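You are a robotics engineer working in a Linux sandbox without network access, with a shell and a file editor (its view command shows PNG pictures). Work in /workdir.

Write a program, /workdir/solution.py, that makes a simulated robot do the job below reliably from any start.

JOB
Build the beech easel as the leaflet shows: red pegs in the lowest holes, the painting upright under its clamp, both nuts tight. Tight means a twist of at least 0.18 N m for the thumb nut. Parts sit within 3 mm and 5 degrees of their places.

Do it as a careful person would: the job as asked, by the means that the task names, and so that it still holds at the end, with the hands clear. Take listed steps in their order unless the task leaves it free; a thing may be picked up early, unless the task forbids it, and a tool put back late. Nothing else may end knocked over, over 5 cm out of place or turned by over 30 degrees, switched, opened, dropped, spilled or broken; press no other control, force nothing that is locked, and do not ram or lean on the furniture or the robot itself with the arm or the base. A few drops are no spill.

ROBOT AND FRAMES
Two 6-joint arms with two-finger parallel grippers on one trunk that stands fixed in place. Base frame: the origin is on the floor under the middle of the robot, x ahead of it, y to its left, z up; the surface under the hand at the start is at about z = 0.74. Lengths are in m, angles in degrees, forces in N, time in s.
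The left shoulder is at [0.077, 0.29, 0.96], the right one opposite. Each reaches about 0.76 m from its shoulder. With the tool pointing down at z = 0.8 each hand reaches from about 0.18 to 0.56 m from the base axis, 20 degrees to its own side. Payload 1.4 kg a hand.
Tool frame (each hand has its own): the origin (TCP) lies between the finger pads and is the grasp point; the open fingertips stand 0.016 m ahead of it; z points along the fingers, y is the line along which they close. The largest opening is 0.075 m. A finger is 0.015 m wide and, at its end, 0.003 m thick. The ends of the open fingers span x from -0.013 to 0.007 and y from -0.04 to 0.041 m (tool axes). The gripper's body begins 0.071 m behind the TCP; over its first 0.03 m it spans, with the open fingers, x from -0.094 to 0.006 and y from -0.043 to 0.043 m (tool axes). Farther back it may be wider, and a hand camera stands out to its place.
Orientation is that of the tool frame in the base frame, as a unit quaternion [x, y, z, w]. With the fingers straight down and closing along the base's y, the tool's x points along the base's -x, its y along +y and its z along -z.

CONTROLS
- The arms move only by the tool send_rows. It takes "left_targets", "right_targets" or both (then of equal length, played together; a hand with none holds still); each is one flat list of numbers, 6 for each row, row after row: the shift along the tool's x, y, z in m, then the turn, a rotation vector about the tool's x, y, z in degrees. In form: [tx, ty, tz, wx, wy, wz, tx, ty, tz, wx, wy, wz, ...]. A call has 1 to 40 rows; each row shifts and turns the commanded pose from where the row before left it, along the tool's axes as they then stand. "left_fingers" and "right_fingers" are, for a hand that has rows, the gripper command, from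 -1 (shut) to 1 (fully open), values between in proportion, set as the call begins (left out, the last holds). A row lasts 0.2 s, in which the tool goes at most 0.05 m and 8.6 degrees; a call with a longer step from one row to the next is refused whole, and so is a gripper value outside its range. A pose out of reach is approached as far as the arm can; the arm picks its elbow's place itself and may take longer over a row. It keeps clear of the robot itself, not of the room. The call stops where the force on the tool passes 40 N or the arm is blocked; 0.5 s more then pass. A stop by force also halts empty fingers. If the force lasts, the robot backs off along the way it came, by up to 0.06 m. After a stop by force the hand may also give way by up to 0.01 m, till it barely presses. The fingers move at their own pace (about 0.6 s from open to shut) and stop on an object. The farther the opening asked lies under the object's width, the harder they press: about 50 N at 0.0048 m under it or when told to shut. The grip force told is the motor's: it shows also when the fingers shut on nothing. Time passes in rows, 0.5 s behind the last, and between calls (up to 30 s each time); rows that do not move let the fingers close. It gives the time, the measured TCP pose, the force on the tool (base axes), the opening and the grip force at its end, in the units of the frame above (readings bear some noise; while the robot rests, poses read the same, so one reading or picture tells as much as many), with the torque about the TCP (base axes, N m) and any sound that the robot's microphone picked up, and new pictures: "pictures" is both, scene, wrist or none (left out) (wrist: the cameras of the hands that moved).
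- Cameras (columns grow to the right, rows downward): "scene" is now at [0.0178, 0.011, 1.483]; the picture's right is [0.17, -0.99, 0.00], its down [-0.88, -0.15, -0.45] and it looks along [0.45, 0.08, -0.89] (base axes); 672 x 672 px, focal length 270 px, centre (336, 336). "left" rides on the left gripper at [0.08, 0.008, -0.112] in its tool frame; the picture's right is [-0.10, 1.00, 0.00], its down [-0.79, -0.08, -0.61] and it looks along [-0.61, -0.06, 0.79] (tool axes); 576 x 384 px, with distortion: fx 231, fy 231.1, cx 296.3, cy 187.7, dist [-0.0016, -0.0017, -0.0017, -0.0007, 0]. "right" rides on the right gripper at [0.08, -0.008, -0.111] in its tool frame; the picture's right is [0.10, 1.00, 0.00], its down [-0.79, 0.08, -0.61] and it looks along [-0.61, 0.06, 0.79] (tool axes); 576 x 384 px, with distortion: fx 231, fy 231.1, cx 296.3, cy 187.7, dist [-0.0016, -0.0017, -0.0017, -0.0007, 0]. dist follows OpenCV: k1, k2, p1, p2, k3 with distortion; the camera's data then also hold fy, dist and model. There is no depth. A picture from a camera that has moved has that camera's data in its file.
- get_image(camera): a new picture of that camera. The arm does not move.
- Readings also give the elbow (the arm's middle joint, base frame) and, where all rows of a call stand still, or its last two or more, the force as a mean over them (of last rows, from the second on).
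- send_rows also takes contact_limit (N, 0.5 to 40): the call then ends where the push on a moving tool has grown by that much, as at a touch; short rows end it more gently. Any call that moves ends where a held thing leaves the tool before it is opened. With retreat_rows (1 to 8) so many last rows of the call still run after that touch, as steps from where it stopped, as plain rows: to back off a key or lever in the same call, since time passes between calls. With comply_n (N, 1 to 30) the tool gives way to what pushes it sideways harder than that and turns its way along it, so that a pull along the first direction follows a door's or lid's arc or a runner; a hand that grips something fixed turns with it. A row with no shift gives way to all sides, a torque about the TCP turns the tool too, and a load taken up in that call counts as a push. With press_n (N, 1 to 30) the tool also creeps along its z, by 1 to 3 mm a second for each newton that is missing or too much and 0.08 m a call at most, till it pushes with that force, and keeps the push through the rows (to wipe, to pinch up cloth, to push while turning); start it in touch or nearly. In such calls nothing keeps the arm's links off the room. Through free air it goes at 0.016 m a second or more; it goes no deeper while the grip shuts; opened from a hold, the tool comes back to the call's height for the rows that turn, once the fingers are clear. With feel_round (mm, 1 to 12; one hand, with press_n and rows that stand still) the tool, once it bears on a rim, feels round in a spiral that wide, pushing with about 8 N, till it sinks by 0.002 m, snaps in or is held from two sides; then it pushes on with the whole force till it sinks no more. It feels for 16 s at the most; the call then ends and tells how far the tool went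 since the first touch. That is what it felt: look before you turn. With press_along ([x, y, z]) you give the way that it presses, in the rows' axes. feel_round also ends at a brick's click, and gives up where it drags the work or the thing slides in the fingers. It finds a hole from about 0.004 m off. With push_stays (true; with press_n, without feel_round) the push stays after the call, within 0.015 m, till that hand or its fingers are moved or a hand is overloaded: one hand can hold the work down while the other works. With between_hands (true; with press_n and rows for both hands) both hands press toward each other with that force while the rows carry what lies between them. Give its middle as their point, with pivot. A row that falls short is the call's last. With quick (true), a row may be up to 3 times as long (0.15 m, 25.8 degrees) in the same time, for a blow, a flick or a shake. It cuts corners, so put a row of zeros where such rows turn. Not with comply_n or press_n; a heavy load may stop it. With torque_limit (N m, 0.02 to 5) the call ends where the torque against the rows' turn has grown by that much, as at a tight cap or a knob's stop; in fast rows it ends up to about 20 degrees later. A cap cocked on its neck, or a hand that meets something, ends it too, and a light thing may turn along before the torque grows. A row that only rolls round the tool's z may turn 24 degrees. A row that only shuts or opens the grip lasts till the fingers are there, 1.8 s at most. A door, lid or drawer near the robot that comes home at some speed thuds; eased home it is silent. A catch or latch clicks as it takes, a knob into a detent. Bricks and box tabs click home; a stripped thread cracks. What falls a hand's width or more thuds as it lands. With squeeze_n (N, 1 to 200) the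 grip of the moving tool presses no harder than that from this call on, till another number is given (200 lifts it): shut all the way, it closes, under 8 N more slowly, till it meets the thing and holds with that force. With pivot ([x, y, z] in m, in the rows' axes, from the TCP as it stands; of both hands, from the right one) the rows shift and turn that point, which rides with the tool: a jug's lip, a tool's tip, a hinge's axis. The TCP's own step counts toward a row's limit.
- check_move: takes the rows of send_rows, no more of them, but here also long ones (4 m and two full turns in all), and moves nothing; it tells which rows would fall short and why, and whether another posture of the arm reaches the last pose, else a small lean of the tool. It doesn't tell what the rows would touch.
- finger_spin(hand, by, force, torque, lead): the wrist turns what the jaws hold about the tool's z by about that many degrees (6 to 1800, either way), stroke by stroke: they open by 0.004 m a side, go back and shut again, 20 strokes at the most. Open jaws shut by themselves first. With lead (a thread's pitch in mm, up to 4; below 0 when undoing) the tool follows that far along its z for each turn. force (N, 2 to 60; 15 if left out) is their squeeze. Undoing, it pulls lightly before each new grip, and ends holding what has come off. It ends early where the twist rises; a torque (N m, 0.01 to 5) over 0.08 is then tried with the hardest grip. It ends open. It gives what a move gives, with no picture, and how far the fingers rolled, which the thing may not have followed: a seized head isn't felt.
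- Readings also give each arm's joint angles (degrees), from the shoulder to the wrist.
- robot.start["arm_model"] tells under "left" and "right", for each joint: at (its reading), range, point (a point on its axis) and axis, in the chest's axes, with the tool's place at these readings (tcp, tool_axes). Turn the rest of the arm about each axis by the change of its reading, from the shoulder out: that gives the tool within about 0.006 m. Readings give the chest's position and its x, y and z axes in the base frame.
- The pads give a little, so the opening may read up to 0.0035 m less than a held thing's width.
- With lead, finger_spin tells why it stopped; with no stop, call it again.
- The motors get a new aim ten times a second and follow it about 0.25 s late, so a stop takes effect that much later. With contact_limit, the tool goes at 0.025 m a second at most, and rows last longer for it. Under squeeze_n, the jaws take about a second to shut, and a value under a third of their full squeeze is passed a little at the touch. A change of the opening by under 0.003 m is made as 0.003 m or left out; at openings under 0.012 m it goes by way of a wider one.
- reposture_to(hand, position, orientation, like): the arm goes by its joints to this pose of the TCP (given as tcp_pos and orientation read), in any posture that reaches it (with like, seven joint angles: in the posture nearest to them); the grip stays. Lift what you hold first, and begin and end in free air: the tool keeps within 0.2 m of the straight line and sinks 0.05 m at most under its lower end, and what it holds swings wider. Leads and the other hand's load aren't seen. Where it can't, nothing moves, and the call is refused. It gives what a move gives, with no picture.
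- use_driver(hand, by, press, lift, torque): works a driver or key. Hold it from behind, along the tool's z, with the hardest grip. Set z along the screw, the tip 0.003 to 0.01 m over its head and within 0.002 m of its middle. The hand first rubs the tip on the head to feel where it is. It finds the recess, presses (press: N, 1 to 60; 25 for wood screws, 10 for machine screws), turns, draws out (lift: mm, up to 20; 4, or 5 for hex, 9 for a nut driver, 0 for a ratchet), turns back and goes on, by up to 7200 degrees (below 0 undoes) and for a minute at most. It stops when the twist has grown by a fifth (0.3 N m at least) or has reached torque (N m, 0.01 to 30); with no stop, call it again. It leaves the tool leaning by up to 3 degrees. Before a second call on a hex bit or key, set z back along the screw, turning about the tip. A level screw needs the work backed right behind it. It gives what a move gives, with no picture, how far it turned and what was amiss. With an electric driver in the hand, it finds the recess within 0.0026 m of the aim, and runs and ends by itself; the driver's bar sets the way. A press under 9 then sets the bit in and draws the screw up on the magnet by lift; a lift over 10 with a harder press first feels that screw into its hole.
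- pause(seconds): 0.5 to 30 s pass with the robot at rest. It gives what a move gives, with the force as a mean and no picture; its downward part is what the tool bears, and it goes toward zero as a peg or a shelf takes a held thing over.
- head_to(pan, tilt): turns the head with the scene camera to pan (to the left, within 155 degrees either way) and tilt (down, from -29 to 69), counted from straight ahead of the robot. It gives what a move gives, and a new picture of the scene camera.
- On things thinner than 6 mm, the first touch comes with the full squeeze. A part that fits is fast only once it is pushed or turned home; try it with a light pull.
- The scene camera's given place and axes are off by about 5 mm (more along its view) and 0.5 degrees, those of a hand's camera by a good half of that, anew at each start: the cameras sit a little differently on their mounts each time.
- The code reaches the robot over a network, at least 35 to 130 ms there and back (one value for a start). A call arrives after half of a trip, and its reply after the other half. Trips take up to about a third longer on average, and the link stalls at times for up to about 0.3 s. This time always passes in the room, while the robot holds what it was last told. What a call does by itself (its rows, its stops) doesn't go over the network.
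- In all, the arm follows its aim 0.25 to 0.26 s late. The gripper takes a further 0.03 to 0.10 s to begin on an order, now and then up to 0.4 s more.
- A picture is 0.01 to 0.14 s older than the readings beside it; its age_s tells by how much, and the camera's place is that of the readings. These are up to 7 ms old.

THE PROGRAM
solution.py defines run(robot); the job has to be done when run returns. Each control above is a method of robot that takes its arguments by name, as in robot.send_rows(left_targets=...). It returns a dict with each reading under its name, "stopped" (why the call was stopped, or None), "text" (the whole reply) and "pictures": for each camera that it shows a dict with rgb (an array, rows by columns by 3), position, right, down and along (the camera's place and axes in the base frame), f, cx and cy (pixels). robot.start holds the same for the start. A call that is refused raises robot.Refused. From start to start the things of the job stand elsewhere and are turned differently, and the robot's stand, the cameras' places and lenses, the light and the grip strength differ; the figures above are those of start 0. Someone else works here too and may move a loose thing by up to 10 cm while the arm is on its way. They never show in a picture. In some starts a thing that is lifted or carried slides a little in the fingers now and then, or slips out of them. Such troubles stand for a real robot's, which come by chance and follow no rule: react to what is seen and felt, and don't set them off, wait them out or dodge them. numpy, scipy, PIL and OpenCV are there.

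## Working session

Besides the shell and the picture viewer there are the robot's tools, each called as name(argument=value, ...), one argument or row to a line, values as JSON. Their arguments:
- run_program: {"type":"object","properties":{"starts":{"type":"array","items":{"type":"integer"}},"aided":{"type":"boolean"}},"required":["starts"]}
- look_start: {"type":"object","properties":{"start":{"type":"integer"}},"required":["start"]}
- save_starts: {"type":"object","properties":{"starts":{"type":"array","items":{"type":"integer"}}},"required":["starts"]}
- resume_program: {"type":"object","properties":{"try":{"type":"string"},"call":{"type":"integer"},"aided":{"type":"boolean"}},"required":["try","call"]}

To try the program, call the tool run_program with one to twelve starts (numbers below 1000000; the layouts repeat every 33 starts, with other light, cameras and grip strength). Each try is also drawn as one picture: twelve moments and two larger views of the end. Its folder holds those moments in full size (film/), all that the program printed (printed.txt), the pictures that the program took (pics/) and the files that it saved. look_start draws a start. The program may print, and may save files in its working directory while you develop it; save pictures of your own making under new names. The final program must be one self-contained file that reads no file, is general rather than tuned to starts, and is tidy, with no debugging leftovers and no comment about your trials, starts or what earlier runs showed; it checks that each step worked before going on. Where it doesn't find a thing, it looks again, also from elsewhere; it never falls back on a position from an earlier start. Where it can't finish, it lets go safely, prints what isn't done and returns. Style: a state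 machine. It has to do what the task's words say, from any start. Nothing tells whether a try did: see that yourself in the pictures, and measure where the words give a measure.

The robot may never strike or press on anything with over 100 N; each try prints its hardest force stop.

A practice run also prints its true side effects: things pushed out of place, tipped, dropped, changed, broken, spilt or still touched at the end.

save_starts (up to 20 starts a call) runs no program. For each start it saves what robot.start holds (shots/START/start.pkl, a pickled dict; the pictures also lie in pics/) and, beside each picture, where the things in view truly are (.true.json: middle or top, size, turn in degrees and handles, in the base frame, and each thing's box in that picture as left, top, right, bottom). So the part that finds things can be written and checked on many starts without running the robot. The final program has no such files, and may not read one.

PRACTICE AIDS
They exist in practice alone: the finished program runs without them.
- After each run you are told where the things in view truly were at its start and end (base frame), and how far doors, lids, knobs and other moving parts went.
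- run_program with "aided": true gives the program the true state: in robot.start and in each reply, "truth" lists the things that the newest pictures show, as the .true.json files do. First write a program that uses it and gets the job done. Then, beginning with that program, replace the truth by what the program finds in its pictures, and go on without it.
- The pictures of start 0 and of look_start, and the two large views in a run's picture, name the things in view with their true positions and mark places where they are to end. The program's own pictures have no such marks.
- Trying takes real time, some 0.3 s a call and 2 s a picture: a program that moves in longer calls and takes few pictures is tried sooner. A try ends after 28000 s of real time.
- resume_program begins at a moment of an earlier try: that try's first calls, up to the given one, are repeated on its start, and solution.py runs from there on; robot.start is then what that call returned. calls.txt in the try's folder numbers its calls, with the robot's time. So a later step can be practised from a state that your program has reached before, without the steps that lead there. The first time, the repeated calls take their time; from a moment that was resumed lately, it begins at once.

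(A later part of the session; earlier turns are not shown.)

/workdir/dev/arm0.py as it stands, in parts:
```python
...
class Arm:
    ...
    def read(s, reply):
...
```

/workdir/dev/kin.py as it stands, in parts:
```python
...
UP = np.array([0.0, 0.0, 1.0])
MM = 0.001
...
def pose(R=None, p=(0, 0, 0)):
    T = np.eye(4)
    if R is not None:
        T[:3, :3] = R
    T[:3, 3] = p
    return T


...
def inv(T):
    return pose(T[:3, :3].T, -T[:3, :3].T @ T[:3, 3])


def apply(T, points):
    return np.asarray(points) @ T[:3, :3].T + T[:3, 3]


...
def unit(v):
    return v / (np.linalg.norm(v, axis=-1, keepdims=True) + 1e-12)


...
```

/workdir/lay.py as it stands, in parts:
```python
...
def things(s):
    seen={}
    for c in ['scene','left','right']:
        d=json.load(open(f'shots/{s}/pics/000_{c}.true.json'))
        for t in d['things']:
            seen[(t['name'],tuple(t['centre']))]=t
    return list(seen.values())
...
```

run_program(
  starts=[0,1],
  aided=true,
)

```text
start 0: the program ran to its end; ended at 219 s after 83 calls; force stops 0; side effects: none; picture: runs/009_start0/film.png
truly, at the start (base frame, m): easel sill middle [0.465, -0.088, 0.754], turned 79.0 degrees; easel foot middle [0.364, 0.382, 0.754], turned -140.0 degrees; easel foot middle [0.373, -0.097, 0.754], turned -171.0 degrees; dipper rail middle [0.264, -0.058, 0.754], turned -69.0 degrees; dipper cup middle [0.3, -0.282, 0.757], turned -91.0 degrees; easel upright middle [0.495, 0.245, 0.752], turned -91.0 degrees; ledge peg middle [0.3, 0.157, 0.748], turned -100.0 degrees; easel upright middle [0.496, 0.285, 0.752], turned -90.0 degrees; ledge peg middle [0.343, 0.198, 0.748], turned -107.0 degrees; easel ledge middle [0.613, -0.152, 0.751], turned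 174.0 degrees; small canvas painting middle [0.595, 0.383, 0.79], turned -51.0 degrees; canvas clamp middle [0.425, -0.281, 0.751], turned -1.0 degrees; head rail middle [0.471, 0.126, 0.746], turned 130.0 degrees; thumb nut middle [0.552, -0.073, 0.749], turned -55.0 degrees; thumb nut middle [0.545, -0.253, 0.749], turned -137.0 degrees
truly, at the end (base frame, m): easel sill middle [0.453, -0.085, 0.754], turned 84.0 degrees; easel foot middle [0.364, 0.382, 0.754], turned -140.0 degrees; easel foot middle [0.371, -0.098, 0.754], turned -169.0 degrees; dipper rail middle [0.264, -0.058, 0.754], turned -69.0 degrees; dipper cup middle [0.3, -0.282, 0.757], turned -91.0 degrees; easel upright middle [0.495, 0.245, 0.752], turned -91.0 degrees; ledge peg middle [0.3, 0.157, 0.748], turned -100.0 degrees; easel upright middle [0.496, 0.285, 0.752], turned -90.0 degrees; ledge peg middle [0.343, 0.198, 0.748], turned -107.0 degrees; easel ledge middle [0.613, -0.152, 0.751], turned 174.0 degrees; small canvas painting middle [0.595, 0.383, 0.79], turned -51.0 degrees; canvas clamp middle [0.425, -0.281, 0.751], turned -1.0 degrees; head rail middle [0.471, 0.126, 0.746], turned 130.0 degrees; thumb nut middle [0.552, -0.073, 0.749], turned -55.0 degrees; thumb nut middle [0.545, -0.253, 0.749], turned -137.0 degrees; brush tin middle [0.834, -0.509, 0.838], turned -90.0 degrees
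1: the arm would meet the robot's body; short by 0.007 m and 6.0 degrees)"]
STOP None ["right hand out of reach, approached as far as the arm can: row 1 (row 1: the arm would meet the robot's body; short by 0.049 m and 6.0 degrees)"]
ledge peg [ -15.1 -656.2   59.9   29.8   -1.5 -100.8] [-100.6  -64.5   81.4  -25.7  -16.8   19.4]
STOP None ["right hand out of reach, approached as far as the arm can: row 3 (row 3: the arm would meet the robot's body; short by 0.046 m and 5.0 degrees)"]
easel ledge [-29.6 -85.8  34.3   2.4  -0.2  -6.7] [ -9.1 -13.3  15.9  -3.2  -3.4  -0.3]
canvas clamp [-38.  -58.5  22.5   3.   -2.3  -7.3] [-12.4  -8.6   8.4  -1.1  -3.5  -5. ]
canvas clamp [-39.  -60.4  24.    2.9  -2.   -6.7] [-11.5 -10.5  10.1  -1.9  -4.1  -4. ]
canvas clamp [-39.1 -62.   27.6   3.3  -1.7  -6.6] [-10.3 -13.   17.   -5.5  -2.7  -4.1]
canvas clamp [-37.6 -63.8  27.6   2.7  -1.9  -7.5] [-11.7 -11.1   9.3   0.2  -4.1  -2.9]
canvas clamp [-40.7 -61.1  21.4   3.2  -1.1  -7.3] [-12.8 -11.7   7.9   3.   -6.   -2. ]
canvas clamp [-36.2 -59.8  25.3   2.9  -1.5  -6.6] [-10.8 -10.8  10.    0.   -3.7  -3.7]
canvas clamp [-34.5 -60.3  25.    2.7  -1.7  -6.9] [-10.  -12.   11.6  -1.6  -2.4  -3. ]
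canvas clamp [-42.  -61.1  22.3   2.8  -1.6  -7.2] [-11.  -12.3  10.5  -1.7  -3.7  -3.3]
canvas clamp [-39.3 -59.9  23.3   3.   -1.3  -6.8] [-12.7  -9.1   7.1   4.6  -4.5  -5.9]
head rail [  4.  -75.8  38.3   0.9  -0.6  -6.8] [ -5.7 -15.4  19.5  -5.1   0.5   1. ]
thumb nut [-13.5 -85.7  39.2   2.   -2.2  -7.9] [ -8.4 -21.8  33.2 -14.2  -1.2  -0. ]
thumb nut [-12.3 -78.8  42.8   2.3  -2.3  -7. ] [ -8.  -13.6  14.2  -3.5  -1.7   0.1]
thumb nut [-16.5 -79.9  40.8   2.5  -2.1  -7.1] [ -7.6 -17.6  23.2  -8.6  -1.5  -0. ]
thumb nut [-14.  -79.2  39.6   2.7  -2.   -7. ] [ -8.6 -16.8  22.6  -8.   -2.5  -1. ]
thumb nut [-43.6 -69.9  25.9   3.   -0.4  -7. ] [-10.3 -12.1  17.   -4.8  -3.   -3.3]
thumb nut [-33.8 -76.   30.7   2.7  -2.7  -6.7] [-10.  -13.6  18.   -7.5  -3.4  -2.7]
thumb nut [-35.1 -76.   31.4   3.2  -2.3  -6.8] [-10.1 -12.9  16.1  -5.5  -4.2  -1.9]
thumb nut [-35.5 -77.4  32.4   2.9  -2.1  -7.3] [-10.8 -11.4  10.7  -1.4  -4.5  -0.7]
thumb nut [-32.8 -74.9  32.8   2.8  -2.   -6.7] [ -9.6 -14.   18.3  -5.9  -3.2  -2.4]
thumb nut [-32.  -74.4  31.9   2.7  -1.8  -6.7] [ -9.2 -15.1  20.   -7.1  -2.4  -2.4]
thumb nut [-37.9 -76.7  30.1   2.7  -2.   -7.4] [ -9.8 -12.9  14.9  -5.1  -3.1  -1.8]
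thumb nut [-34.3 -75.1  31.6   3.   -2.1  -6.6] [-10.7 -10.8  12.   -1.   -4.2  -3.6]
58

start 1: the program ran to its end; ended at 244 s after 82 calls; force stops 0; side effects: none; picture: runs/009_start1/film.png
truly, at the start (base frame, m): easel sill middle [0.465, 0.065, 0.754], turned 43.0 degrees; easel foot middle [0.406, 0.19, 0.754], turned -100.0 degrees; easel foot middle [0.389, -0.092, 0.754], turned -63.0 degrees; dipper rail middle [0.191, 0.054, 0.754], turned -76.0 degrees; dipper cup middle [0.293, -0.179, 0.757], turned 167.0 degrees; easel upright middle [0.411, 0.25, 0.752], turned -90.0 degrees; ledge peg middle [0.278, 0.145, 0.748], turned -90.0 degrees; easel upright middle [0.396, 0.285, 0.752], turned -90.0 degrees; ledge peg middle [0.212, 0.226, 0.748], turned -68.0 degrees; easel ledge middle [0.452, -0.194, 0.751], turned -176.0 degrees; small canvas painting middle [0.476, 0.45, 0.79], turned -14.0 degrees; canvas clamp middle [0.436, -0.335, 0.751], turned 136.0 degrees; head rail middle [0.455, 0.391, 0.746], turned 4.0 degrees; thumb nut middle [0.259, -0.381, 0.749], turned 100.0 degrees; thumb nut middle [0.303, 0.087, 0.749], turned 176.0 degrees; leaflet middle [0.691, -0.045, 0.873], turned -82.0 degrees
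truly, at the end (base frame, m): easel sill middle [0.465, 0.065, 0.754], turned 43.0 degrees; easel foot middle [0.406, 0.19, 0.754], turned -100.0 degrees; easel foot middle [0.389, -0.092, 0.754], turned -63.0 degrees; dipper rail middle [0.191, 0.054, 0.754], turned -76.0 degrees; dipper cup middle [0.293, -0.179, 0.757], turned 167.0 degrees; easel upright middle [0.411, 0.25, 0.752], turned -90.0 degrees; ledge peg middle [0.278, 0.145, 0.748], turned -90.0 degrees; easel upright middle [0.396, 0.285, 0.752], turned -90.0 degrees; ledge peg middle [0.212, 0.226, 0.748], turned -68.0 degrees; easel ledge middle [0.452, -0.194, 0.751], turned -176.0 degrees; small canvas painting middle [0.476, 0.45, 0.79], turned -14.0 degrees; canvas clamp middle [0.438, -0.332, 0.751], turned 134.0 degrees; head rail middle [0.455, 0.391, 0.746], turned 4.0 degrees; thumb nut middle [0.303, 0.087, 0.749], turned 176.0 degrees; leaflet middle [0.691, -0.045, 0.873], turned -82.0 degrees
  7.1 -16.7] [-17.1  -4.4   7.7   4.6  -2.4   0.3]
canvas clamp [-78.3 -86.7  -3.5   3.6   7.  -16.4] [-17.5  -6.9   5.7   8.8  -2.1   0.2]
canvas clamp [-76.7 -83.7  -6.2   5.    6.9 -17.4] [-17.   -4.2   8.8   2.9  -3.4   0.9]
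canvas clamp [-72.2 -80.9  -3.7   4.5   6.9 -17. ] [-16.   -4.7   9.    2.8  -4.3   0.8]
canvas clamp [-82.4 -81.5  -8.4   4.7   7.  -17.1] [-16.6  -4.4   7.    5.6  -3.6   1.4]
canvas clamp [-75.4 -81.4  -6.7   5.2   7.  -17.3] [-18.   -3.8   7.3   5.   -2.5  -0.2]
STOP None ["right hand out of reach, approached as far as the arm can: row 12 (row 12: the arm would meet the robot's body; short by 0.002 m and 3.0 degrees)"]
STOP None ["right hand out of reach, approached as far as the arm can: row 12 (row 12: the arm would meet the robot's body; short by 0.011 m and 5.0 degrees)"]
thumb nut [-59.2 -27.8  22.5   8.7  -8.6  45.3] [-16.2   3.3  -7.8  11.5  -9.7 -62.3]
thumb nut [-68.7  -8.8  28.3  10.4  -9.5  44.5] [-23.9 -11.7   3.9  12.3 -28.4 -64.8]
STOP None ["right hand out of reach, approached as far as the arm can: row 6 (row 6: the arm would meet the robot's body; short by 0.007 m and 8.0 degrees)"]
thumb nut [-110.8  -53.    40.2   14.6  -27.1   30.7] [-34.8 -23.1  17.4   6.  -20.5 -69.6]
STOP None ["right hand out of reach, approached as far as the arm can: row 1 (row 1: the arm would meet the robot's body; short by 0.023 m and 7.0 degrees)"]
thumb nut [-91.6 -93.1  40.2  23.9  -1.1 -55.8] [-53.7  -2.5  -8.3  21.4 -20.5   1. ]
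STOP None ["right hand out of reach, approached as far as the arm can: row 1 (row 1: the arm would meet the robot's body; short by 0.017 m and 7.0 degrees)"]
thumb nut [-82.1 -52.3  20.2  27.7   7.2  96.8] [ -46.5   10.5  -17.2   29.6  -53.5 -138.1]
STOP None ["right hand out of reach, approached as far as the arm can: row 1 (row 1: the arm would meet the robot's body; short by 0.01 m and 8.0 degrees)"]
thumb nut [-4.6  0.7 -5.4  0.7  0.8  0.3] [ 0.1 -0.   1.5 -1.5 -1.1 -0.2]
thumb nut [-5.3  2.6 -4.9  1.1  0.8  0.2] [ 0.2 -0.1  1.5 -1.9 -1.2  0.5]
thumb nut [-2.8  0.  -3.3  0.8  0.2 -0.1] [ 0.1  0.   1.3 -1.9 -0.3  0.6]
thumb nut [-2.9  4.6  0.6  1.7  0.5  0.4] [ 0.1 -0.7  1.2 -1.8 -1.3  0. ]
STOP None ["right hand out of reach, approached as far as the arm can: row 8 (row 8: the arm would meet the robot's body; short by 0.012 m and 6.0 degrees)"]
thumb nut [-0.5  3.4 -1.3  3.1  1.8 -6.6] [-0.9 -0.5  0.8 -2.6 -2.8  5.7]
thumb nut [ -1.3  -4.  -16.4   1.9   2.8  -6.8] [-1.  -0.6  6.6 -9.9 -1.4  7.7]
58
```

```bash
cd /workdir; python3 - <<'EOF'
import pickle,numpy as np,cv2
for s in (0,1):
  log=pickle.load(open(f'runs/009_start{s}/log.pkl','rb'))
  ims=[]
  for i,l in enumerate(log):
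    im=cv2.resize(l['pic']['rgb'][:220,:,::-1],None,fx=0.5,fy=0.5,interpolation=cv2.INTER_AREA)
    cv2.putText(im,f"{i}",(3,14),0,0.5,(255,255,255))
    ims.append(im)
  ims+=[ims[0]*0]*2
  cv2.imwrite(f'/tmp/a{s}.png',np.vstack([np.hstack(ims[i:i+6]) for i in range(0,60,6)]))
EOF
```

```text
(no output)
```

View /tmp/a0.png

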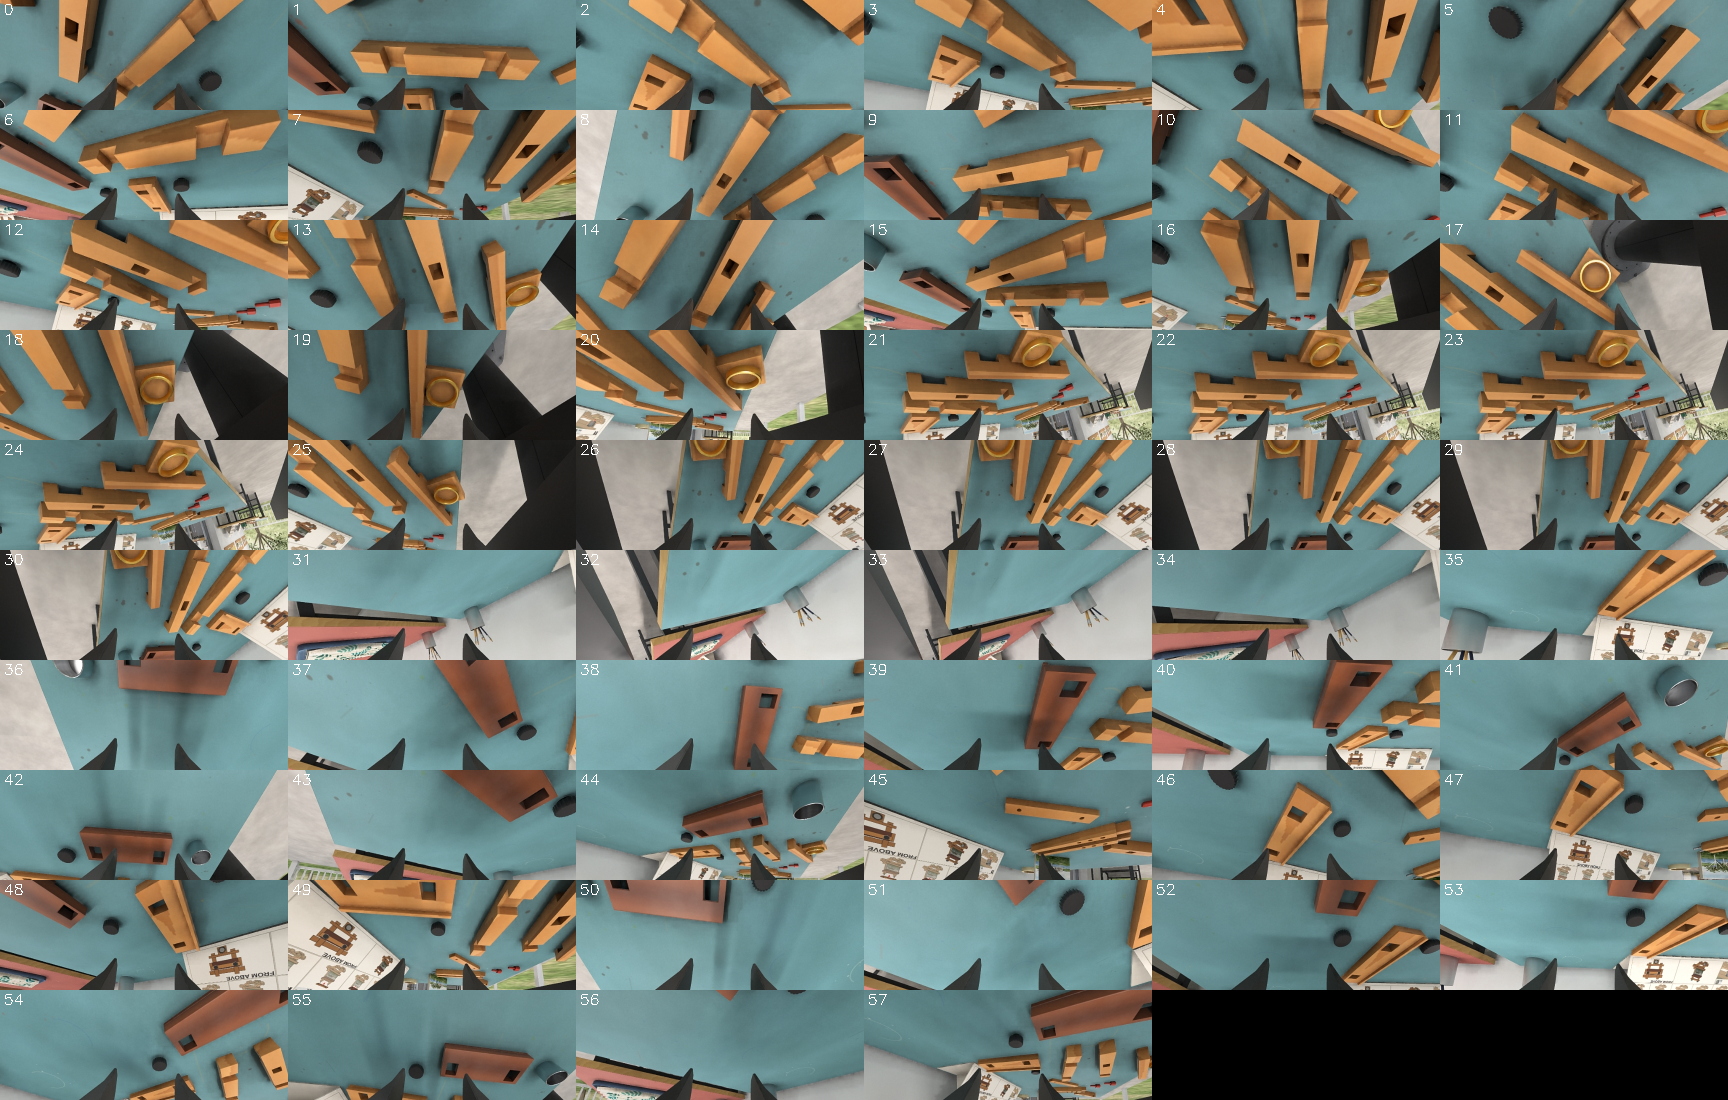

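View /tmp/a1.png

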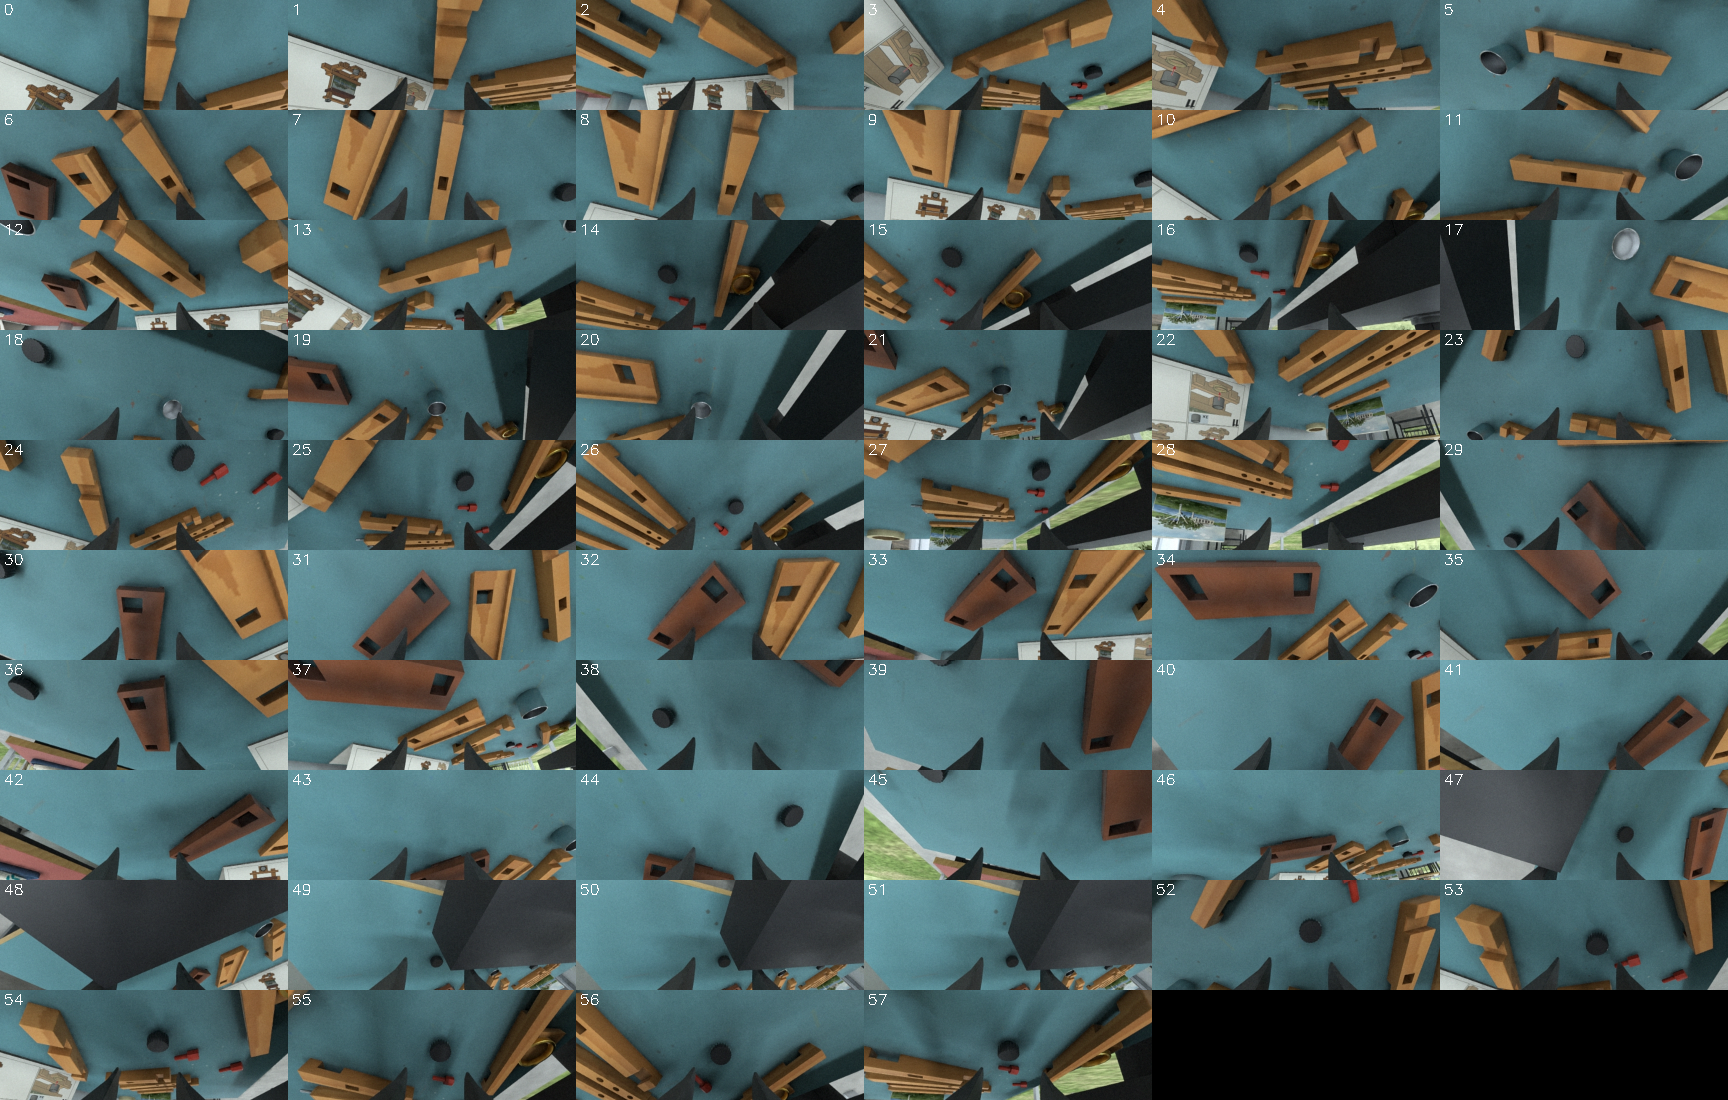

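```bash
cd /workdir; cat > dev/crop.py <<'EOF'
import pickle,numpy as np,cv2
_L={}
def L(run):
    if run not in _L: _L[run]=pickle.load(open(f'/workdir/runs/{run}/log.pkl','rb'))
    return _L[run]
def C(run,i,x,y,w=120,h=90,z=4):
    im=cv2.copyMakeBorder(L(run)[i]['pic']['rgb'][:,:,::-1],100,100,100,100,cv2.BORDER_CONSTANT)
    c=im[y-h//2+100:y+h//2+100,x-w//2+100:x+w//2+100]
    c=(255*(c/255.)**0.7).astype(np.uint8)
    return cv2.resize(c,None,fx=z,fy=z,interpolation=cv2.INTER_CUBIC)
def sheet(t,n=3,f='/tmp/a.png'):
    t=list(t)
    while len(t)%n: t.append(t[0]*0)
    cv2.imwrite(f,np.vstack([np.hstack(t[i:i+n]) for i in range(0,len(t),n)]))
EOF
cd dev; python3 - <<'EOF'
from crop import *
a,b,c='009_start0','009_start1','007_start0'
sheet([C(a,1,205,115),C(a,15,420,50),C(a,4,485,55),C(a,17,312,110),C(a,21,220,50),C(a,38,385,70),C(a,46,305,65),C(a,48,345,110),C(a,44,320,75),
 C(c,28,190,55),C(c,28,365,60),C(c,31,240,55)])
EOF
```

```text
(no output)
```

View /tmp/a.png

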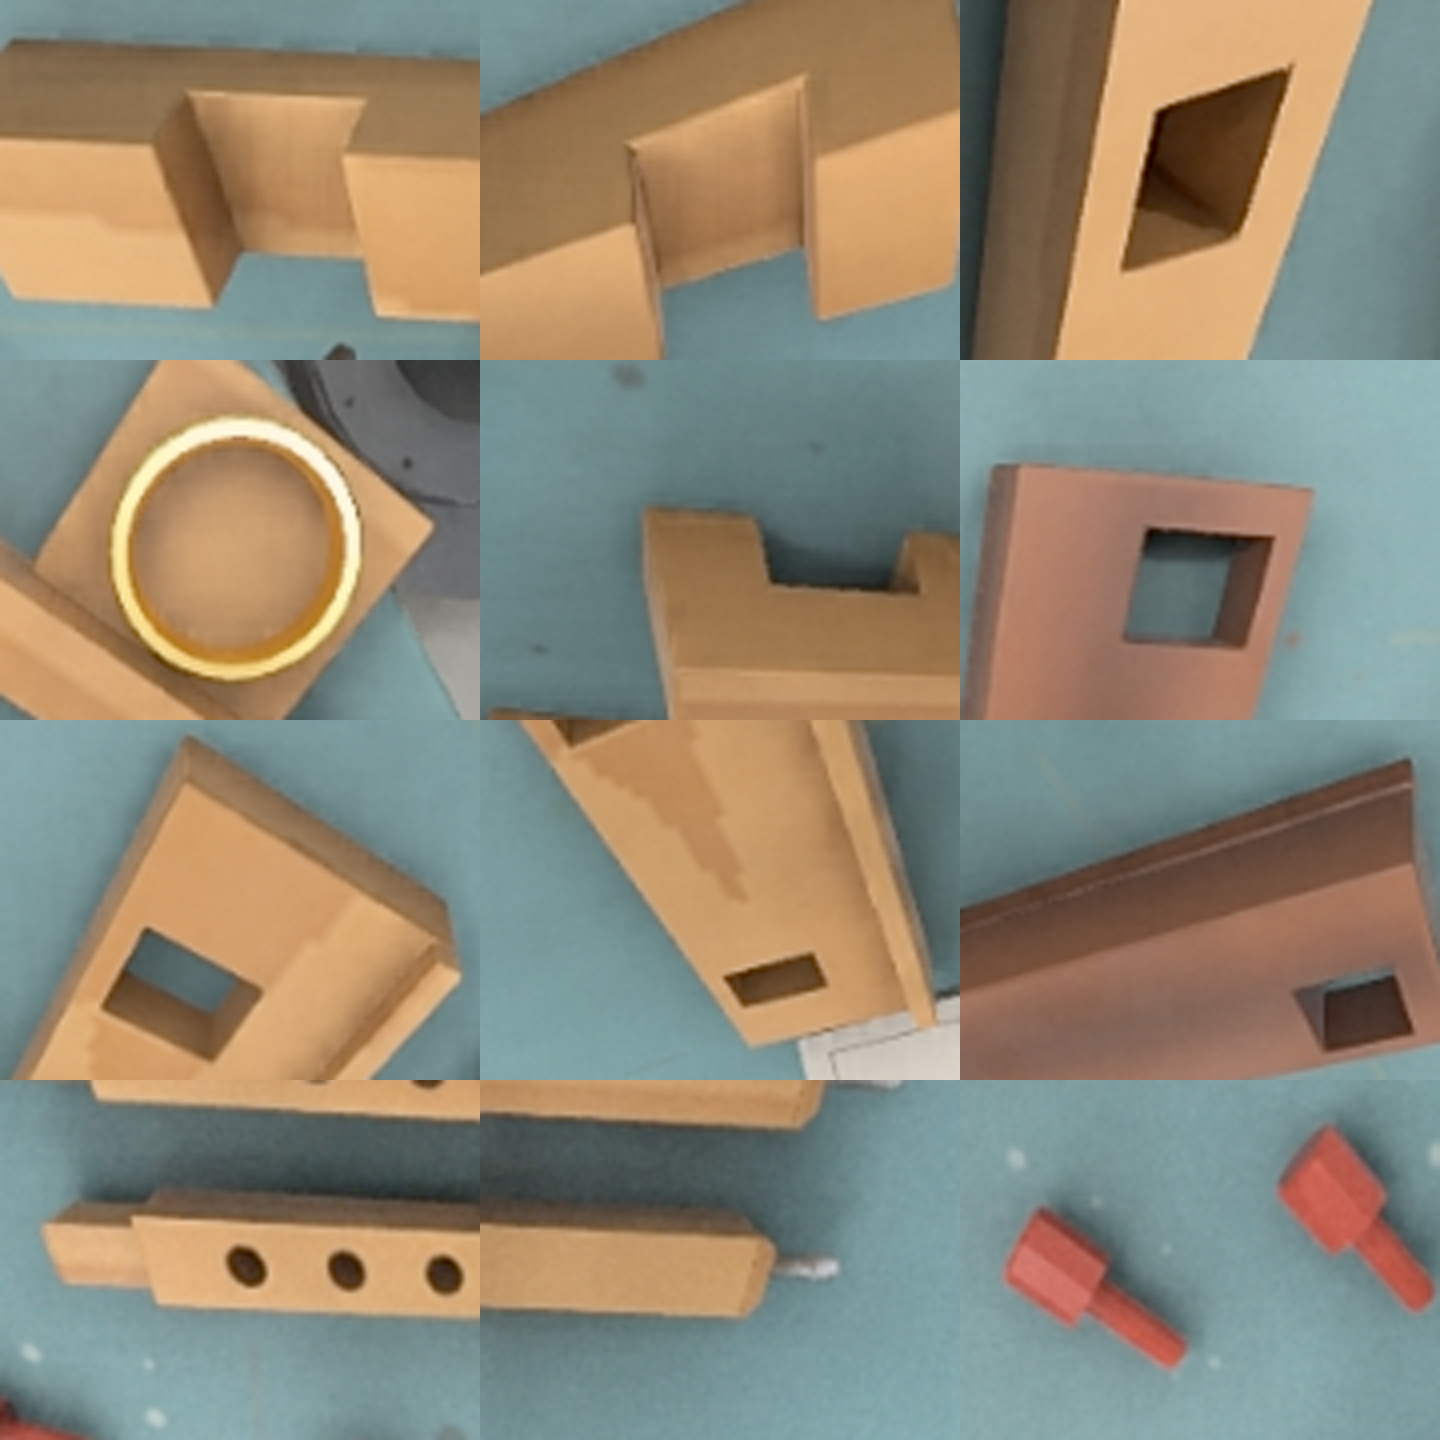

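```bash
cd /workdir/dev; cat > shapes.py <<'EOF'

# ---------------------------------------------------------------- shapes
# Surfaces: how red against blue they are (log ratio) and how bright (log), or None where that varies.

SURFACES = {'unknown': (None, None), 'table': (-0.45, -0.2), 'beech': (0.95, 0.1), 'walnut': (0.65, -0.5),
            'red': (1.3, -0.5), 'black': (0.0, -1.2), 'hole': (0.95, -1.1), 'brass': (1.1, None),
            'steel': (0.0, None), 'canvas': (0.1, 0.45), 'picture': (None, None)}
SURFACE_ID = {name: i for i, name in enumerate(SURFACES)}
WARMTH, BRIGHTNESS = np.array([[np.nan if v is None else v for v in s] for s in SURFACES.values()]).T


class Shape:
    """A rigid thing, given in mm: convex solids to cast rays at, and the edges that a picture shows."""

    def __init__(self, surface):
        self.surface = surface
        self.solids, self.lines, self.circles, self.rods, self.corners = [], [], [], [], []

    def solid(self, points, surface=None):
        points = np.array(points, float) * MM
        hull = ConvexHull(points)
        planes = np.array(list({tuple(np.round(e, 5) + 0.0): e for e in hull.equations}.values()))
        self.solids.append((planes, SURFACE_ID[surface or self.surface]))
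        self.corners.append(points[hull.vertices])
        return points, hull

    def hull(self, points, surface=None):
        points, hull = self.solid(points, surface)
        pairs = {tuple(sorted(set(face) & set(hull.simplices[j])))
                 for i, face in enumerate(hull.simplices) for j in hull.neighbors[i]
                 if hull.equations[i, :3] @ hull.equations[j, :3] < 0.995}
        self.lines += [(points[a], points[b]) for a, b in sorted(pairs)]
        return self

    def block(self, boxes, cuts=(), surface=None):
        """The union of boxes less the cuts, each as (x0, x1, y0, y1, z0, z1)."""
        every = np.array(list(boxes) + list(cuts), float).reshape(-1, 3, 2)
        grid = [np.unique(every[:, k]) for k in range(3)]
        full = np.zeros([len(g) + 1 for g in grid], bool)
        for i, box in enumerate(every):
            full[tuple(slice(*(np.searchsorted(grid[k], box[k]) + 1)) for k in range(3))] = i < len(boxes)
        for k in range(3):
            cells = np.moveaxis(full, k, 0).astype(int)
            around = cells[:, 1:, 1:] + cells[:, 1:, :-1] + cells[:, :-1, 1:] + cells[:, :-1, :-1]
            change = np.diff(around % 2, axis=0)
            u, v = [g for n, g in enumerate(grid) if n != k]
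            for i, j in zip(*np.nonzero(change.any(0))):
                for ends in np.nonzero(change[:, i, j])[0].reshape(-1, 2):
                    self.lines.append(tuple(np.insert([u[i], v[j]], k, grid[k][e]) * MM for e in ends))
        while full.any():
            lo = np.argwhere(full)[0]
            hi = lo + 1
            for k in (2, 1, 0):
                while full[tuple(slice(a, b + (n == k)) for n, (a, b) in enumerate(zip(lo, hi)))].all():
                    hi[k] += 1
            full[tuple(slice(a, b) for a, b in zip(lo, hi))] = False
            self.solid(list(itertools.product(*[(g[a - 1], g[b - 1]) for g, a, b in zip(grid, lo, hi)])), surface)
        return self

    def rod(self, a, b, radius, surface=None, rims=(0, 1)):
        a, b = np.array(a, float), np.array(b, float)
        axis = unit(b - a)
        u = np.roll(np.abs(axis), 1)
        v = np.cross(axis, u)
        ring = [radius * (u * math.cos(t) + v * math.sin(t)) for t in np.arange(20) * math.pi / 10]
        self.solid([end + r for end in (a, b) for r in ring], surface)
        self.circles += [((a, b)[k] * MM, u * radius * MM, v * radius * MM) for k in rims]
        if np.linalg.norm(b - a) > 1:
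            self.rods.append((a * MM, b * MM, radius * MM))
        return self

    def disc(self, centre, normal, radius, surface='hole'):
        return self.rod(centre, np.add(centre, np.multiply(normal, 0.05)), radius, surface, rims=(1,))

    def done(self):
        corners = np.vstack(self.corners)
        self.lo, self.hi = corners.min(0), corners.max(0)
        self.middle, self.radius = (self.lo + self.hi) / 2, np.linalg.norm(self.hi - self.lo) / 2
        self.planes = np.vstack([p for p, _ in self.solids])
        self.first_plane = np.cumsum([0] + [len(p) for p, _ in self.solids[:-1]])
        self.solid_surface = np.array([s for _, s in self.solids])
        return self

    def outline(self, eye, spacing):
        """Points along the edges and along the rods' sides as seen from eye, with tangent and edge number."""
        lines = list(self.lines)
        for a, b, radius in self.rods:
            axis = unit(b - a)
            toward = eye - a - axis * ((eye - a) @ axis)
            cos = radius / (np.linalg.norm(toward) + 1e-9)
            if cos < 0.9:
                for s in (-1, 1):
                    r = radius * (unit(toward) * cos + s * np.cross(axis, unit(toward)) * math.sqrt(1 - cos * cos))
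                    lines.append((a + r, b + r))
        points, tangents, edges = [], [], []
        for k, (a, b) in enumerate(lines):
            n = max(1, int(np.linalg.norm(b - a) / spacing))
            points.append(a + (b - a) * ((np.arange(n) + 1.0) / (n + 1))[:, None])
            tangents.append(np.tile(unit(b - a), (n, 1)))
            edges.append(np.full(n, k))
        for k, (centre, u, v) in enumerate(self.circles):
            n = max(8, int(9 * np.linalg.norm(u) / spacing))
            t = (np.arange(n) * 2 * math.pi / n)[:, None]
            points.append(centre + u * np.cos(t) + v * np.sin(t))
            tangents.append(unit(v * np.cos(t) - u * np.sin(t)))
            edges.append(len(lines) + 4 * k + np.arange(n) * 4 // n)
        return np.vstack(points), np.vstack(tangents), np.concatenate(edges)

    def cast(self, eye, rays):
        """Where unit rays from eye first meet the shape: distance, normal, surface."""
        slope = rays @ self.planes[:, :3].T
        height = self.planes[:, :3] @ eye + self.planes[:, 3]
        t = -height / np.where(np.abs(slope) < 1e-9, 1e-9, slope)
        entering = np.where(slope < -1e-9, t, -np.inf)
        enter = np.maximum.reduceat(entering, self.first_plane, axis=1)
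        leave = np.minimum.reduceat(np.where(slope < -1e-9, np.inf, t), self.first_plane, axis=1)
        enter[(enter > leave) | (enter < 0)] = np.inf
        nearest = enter.argmin(1)
        distance = enter[np.arange(len(rays)), nearest]
        plane = (entering == distance[:, None]).argmax(1)
        return distance, self.planes[plane, :3], self.solid_surface[nearest]


def rectangle(x, y, z):
    return [(i * x, j * y, z) for i in (-1, 1) for j in (-1, 1)]

EOF
cat > eye.py <<'EOF'

# ---------------------------------------------------------------- pictures

class Picture:
    """One camera picture with its lens."""

    def __init__(self, data):
        self.rgb = np.ascontiguousarray(data['rgb'][:, :, :3]).astype(np.float32)
        self.height, self.width = self.rgb.shape[:2]
        self.f = np.array([data['f'], data.get('fy', data['f'])])
        self.centre = np.array([data['cx'], data['cy']]) - PIXEL_ORIGIN
        self.dist = np.array(data.get('dist', np.zeros(5)), float)
        axes = Rotation.from_matrix(np.c_[data['right'], data['down'], data['along']]).as_matrix()
        self.read_pose = pose(axes, data['position'])
        self.dark = 0.06 * float(self.rgb.mean()) + 2.0

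    def project(self, points):
        """Pixels of points given in the camera's frame."""
        p = points[..., :2] / np.maximum(points[..., 2:], 1e-3)
        x, y = p[..., 0], p[..., 1]
        r2 = np.minimum(x * x + y * y, 4.0)
        k1, k2, p1, p2, k3 = self.dist
        radial = 1 + r2 * (k1 + r2 * (k2 + r2 * k3))
        return np.stack([x * radial + 2 * p1 * x * y + p2 * (r2 + 2 * x * x),
                         y * radial + 2 * p2 * x * y + p1 * (r2 + 2 * y * y)], -1) * self.f + self.centre

    def inside(self, pixels, border=3):
        return ((pixels >= border) & (pixels <= [self.width - 1 - border, self.height - 1 - border])).all(-1)

    def sample(self, pixels, image=None):
        pixels = pixels.astype(np.float32)
        return cv2.remap(self.rgb if image is None else image, pixels[..., 0], pixels[..., 1], cv2.INTER_LINEAR,
                         borderMode=cv2.BORDER_REPLICATE)

    def tones(self, rgb):
        """Warmth (red against blue) and brightness, both as logarithms."""
        rgb = np.maximum(rgb, 0) + self.dark
        return np.log(rgb[..., 0] / rgb[..., 2]), np.log(rgb @ np.float32([0.3, 0.55, 0.15]))


def cast(things, eye, rays):
    """First meeting of rays with things (shape, pose): distance, normal, surface and the thing's number."""
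    n = len(rays)
    distance, normal = np.full(n, np.inf), np.tile(UP, (n, 1))
    surface, owner = np.zeros(n, int), np.full(n, -1)
    for k, (shape, T) in enumerate(things):
        origin, local = T[:3, :3].T @ (eye - T[:3, 3]), rays @ T[:3, :3]
        with np.errstate(divide='ignore', invalid='ignore'):
            a, b = (shape.lo - 1e-5 - origin) / local, (shape.hi + 1e-5 - origin) / local
        enter, leave = np.minimum(a, b).max(1), np.maximum(a, b).min(1)
        near = np.nonzero((enter <= leave) & (leave > 0) & (enter < distance))[0]
        if len(near):
            d, nrm, s = shape.cast(origin, local[near])
            first = d < distance[near]
            hit = near[first]
            distance[hit], normal[hit], surface[hit], owner[hit] = d[first], nrm[first] @ T[:3, :3].T, s[first], k
    return distance, normal, surface, owner


class Edges:
    """The edge points of some things that a picture should show, and the steps in colour found across each."""

    def __init__(self, picture, camera, things, wanted, spacing=4.0):
        self.picture, self.camera = picture, camera
        eye, f = camera[:3, 3], picture.f[0]
        rows = [np.zeros((0, 11))]
        for k in wanted:
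            shape, T = things[k]
            local_eye = apply(inv(T), eye)
            away = max(np.linalg.norm(local_eye - np.clip(local_eye, shape.lo, shape.hi)), 0.06)
            p, t, e = shape.outline(local_eye, spacing * away / f)
            rows.append(np.c_[apply(T, p), t @ T[:3, :3].T, p, e + 1000 * k, np.full(len(p), k)])
        rows = np.vstack(rows)
        seen = apply(inv(camera), rows[:, :3])
        rows = rows[(seen[:, 2] > 0.02) & picture.inside(picture.project(seen), 4)]
        ray = rows[:, :3] - eye
        away = np.linalg.norm(ray, axis=1)
        across = np.cross(ray, rows[:, 3:6]) / away[:, None]
        broad = np.linalg.norm(across, axis=1)
        across = unit(across)
        depth = ray @ camera[:3, 2]
        aside = across * (1.5 * depth / f)[:, None]
        met = cast(things, eye, unit(np.vstack([ray, ray - aside, ray + aside])))
        distance, normal, surface, owner = [m.reshape(3, len(rows), *m.shape[1:]) for m in met]
        front = (owner[1:] != rows[:, 10]) & (distance[1:] < away - 0.004)
        warmth, light = WARMTH[surface[1:]], BRIGHTNESS[surface[1:]] + 0.5 * (normal[1:, :, 2] - 1)
        alike = (surface[1] == surface[2]) & ((normal[1] * normal[2]).sum(1) > 0.93)
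        keep = ((distance[0] > away - 0.0006) & (broad > 0.25) & ~front.any(0) & ~alike
                & (owner[1:] == rows[:, 10]).any(0))
        rows, self.warmth, self.light = rows[keep], warmth[:, keep], light[:, keep]
        self.point, self.local = rows[:, :3], rows[:, 6:9]
        self.edge, self.thing = rows[:, 9].astype(int), rows[:, 10].astype(int)
        self.pixel = self.pixels(self.point)
        along = unit(self.pixels(self.point + 1e-4 * rows[:, 3:6]) - self.pixel)
        self.normal = along[:, ::-1] * [1, -1]
        self.gain = np.stack([((self.pixels(self.point + 1e-5 * e) - self.pixel) * self.normal).sum(1) / 1e-5
                              for e in np.eye(3)], 1)
        side = np.sign((self.gain * across[keep]).sum(1))[:, None]
        self.normal, self.gain = self.normal * side, self.gain * side

    def pixels(self, points):
        return self.picture.project(apply(inv(self.camera), points))

    def search(self, reach):
        """Scores the colour steps within reach pixels of each point against the step expected there."""
        t = np.arange(-2 * int(reach) - 6, 2 * int(reach) + 7) / 2.0
        line = self.pixel[:, None] + t[:, None] * self.normal[:, None]
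        along = (self.normal[:, ::-1] * [1, -1])[:, None]
        rgb = sum(self.picture.sample(line + s * along) for s in (-1.2, 0.0, 1.2)) / 3
        slope = (rgb[:, 6:-4] - rgb[:, 4:-6]) + 0.7 * (rgb[:, 7:-3] - rgb[:, 3:-7])
        slope = np.linalg.norm(slope + 0.7 * slope.mean(-1, keepdims=True), axis=-1)
        a, b, c = slope[:, :-2], slope[:, 1:-1], slope[:, 2:]
        peak = (b > a) & (b >= c) & self.picture.inside(line[:, 6:-6], 2)
        place = t[6:-6] + 0.25 * (a - c) / np.minimum(a - 2 * b + c, -1e-6)
        before = self.picture.tones((rgb[:, 1:-11] + rgb[:, 2:-10] + rgb[:, 3:-9]) / 3)
        after = self.picture.tones((rgb[:, 9:-3] + rgb[:, 10:-2] + rgb[:, 11:-1]) / 3)
        warmer, brighter = after[0] - before[0], after[1] - before[1]
        want_warmer, want_brighter = [(v[1] - v[0])[:, None] for v in (self.warmth, self.light)]
        with np.errstate(invalid='ignore', divide='ignore'):
            by_colour = np.clip(warmer / want_warmer * 2.2 - 0.2, 0, 1)
            by_light = np.where(np.abs(want_brighter) > 0.22, np.clip(brighter * np.sign(want_brighter) / 0.2 - 0.2, 0, 1),
                                0.6 * np.clip(np.hypot(brighter, 0.5 * warmer) / 0.2 - 0.3, 0, 1))
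            score = np.where(np.abs(want_warmer) > 0.7, by_colour, by_light)
            for tone, want in zip((before[0], after[0]), self.warmth):
                score = score * np.nan_to_num(np.clip((0.95 - np.abs(tone - want[:, None])) / 0.35, 0, 1), nan=1.0)
        strongest = maximum_filter1d(b, 9, axis=1)
        score = np.where(peak, score * np.clip(2.5 * b / (strongest + 1e-6) - 1.25, 0, 1), 0.0)
        best = np.argsort(-score, axis=1)[:, :min(8, 2 + int(reach) // 3)]
        self.score, self.place = np.take_along_axis(score, best, 1), np.take_along_axis(place, best, 1)
        self.place = np.where(self.score > 0, self.place, 0.0)
        return self

    def match(self, moved, width):
        """For points moved by so many pixels: where their edges lie, and how sure that is (0 to 1)."""
        like = self.score * np.exp(-0.5 * ((self.place - moved[:, None]) / width) ** 2)
        sharp = like ** 3
        sure = like.max(1)
        return (sharp * self.place).sum(1) / (sharp.sum(1) + 1e-30), sure

EOF
cat > head.py <<'EOF'
import itertools
import math

import cv2
import numpy as np
from scipy.ndimage import maximum_filter1d
from scipy.spatial import ConvexHull
from scipy.spatial.transform import Rotation

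PIXEL_ORIGIN = 0.5
EOF
sed -i '1,4d' kin.py
cat > lib.py <<'EOF'
import os
for _f in os.environ.get('MODS','head kin shapes eye').split():
    exec(compile(open(f'/workdir/dev/{_f}.py').read(),f'/workdir/dev/{_f}.py','exec'))
np.set_printoptions(precision=3,suppress=True,linewidth=170)
EOF
cat > rect.py <<'EOF'
from lib import *
from crop import L,sheet
def rect(run,i,corners,size,pad=8,z=6):
    im=L(run)[i]['pic']['rgb'][:,:,::-1]
    W,H=size
    dst=np.float32([[pad,pad],[pad+W,pad],[pad+W,pad+H],[pad,pad+H]])*z
    M=cv2.getPerspectiveTransform(np.float32(corners),dst)
    o=cv2.warpPerspective(im,M,(int((W+2*pad)*z),int((H+2*pad)*z)),flags=cv2.INTER_CUBIC)
    for x in range(0,W+1,10):
        cv2.line(o,((x+pad)*z,0),((x+pad)*z,15),(255,255,255)); cv2.putText(o,str(x),((x+pad)*z+2,28),0,0.4,(255,255,255))
    return o
EOF
python3 - <<'EOF'
from crop import *
a,b,c='009_start0','009_start1','007_start0'
def G(run,i):
    im=cv2.resize(L(run)[i]['pic']['rgb'][:200,:,::-1],None,fx=1.5,fy=1.5,interpolation=cv2.INTER_CUBIC)
    return im
sheet([G(a,21),G(c,7),G(b,31),G(b,5),G(a,44),G(b,34)],2)
EOF
```

```text
(no output)
```

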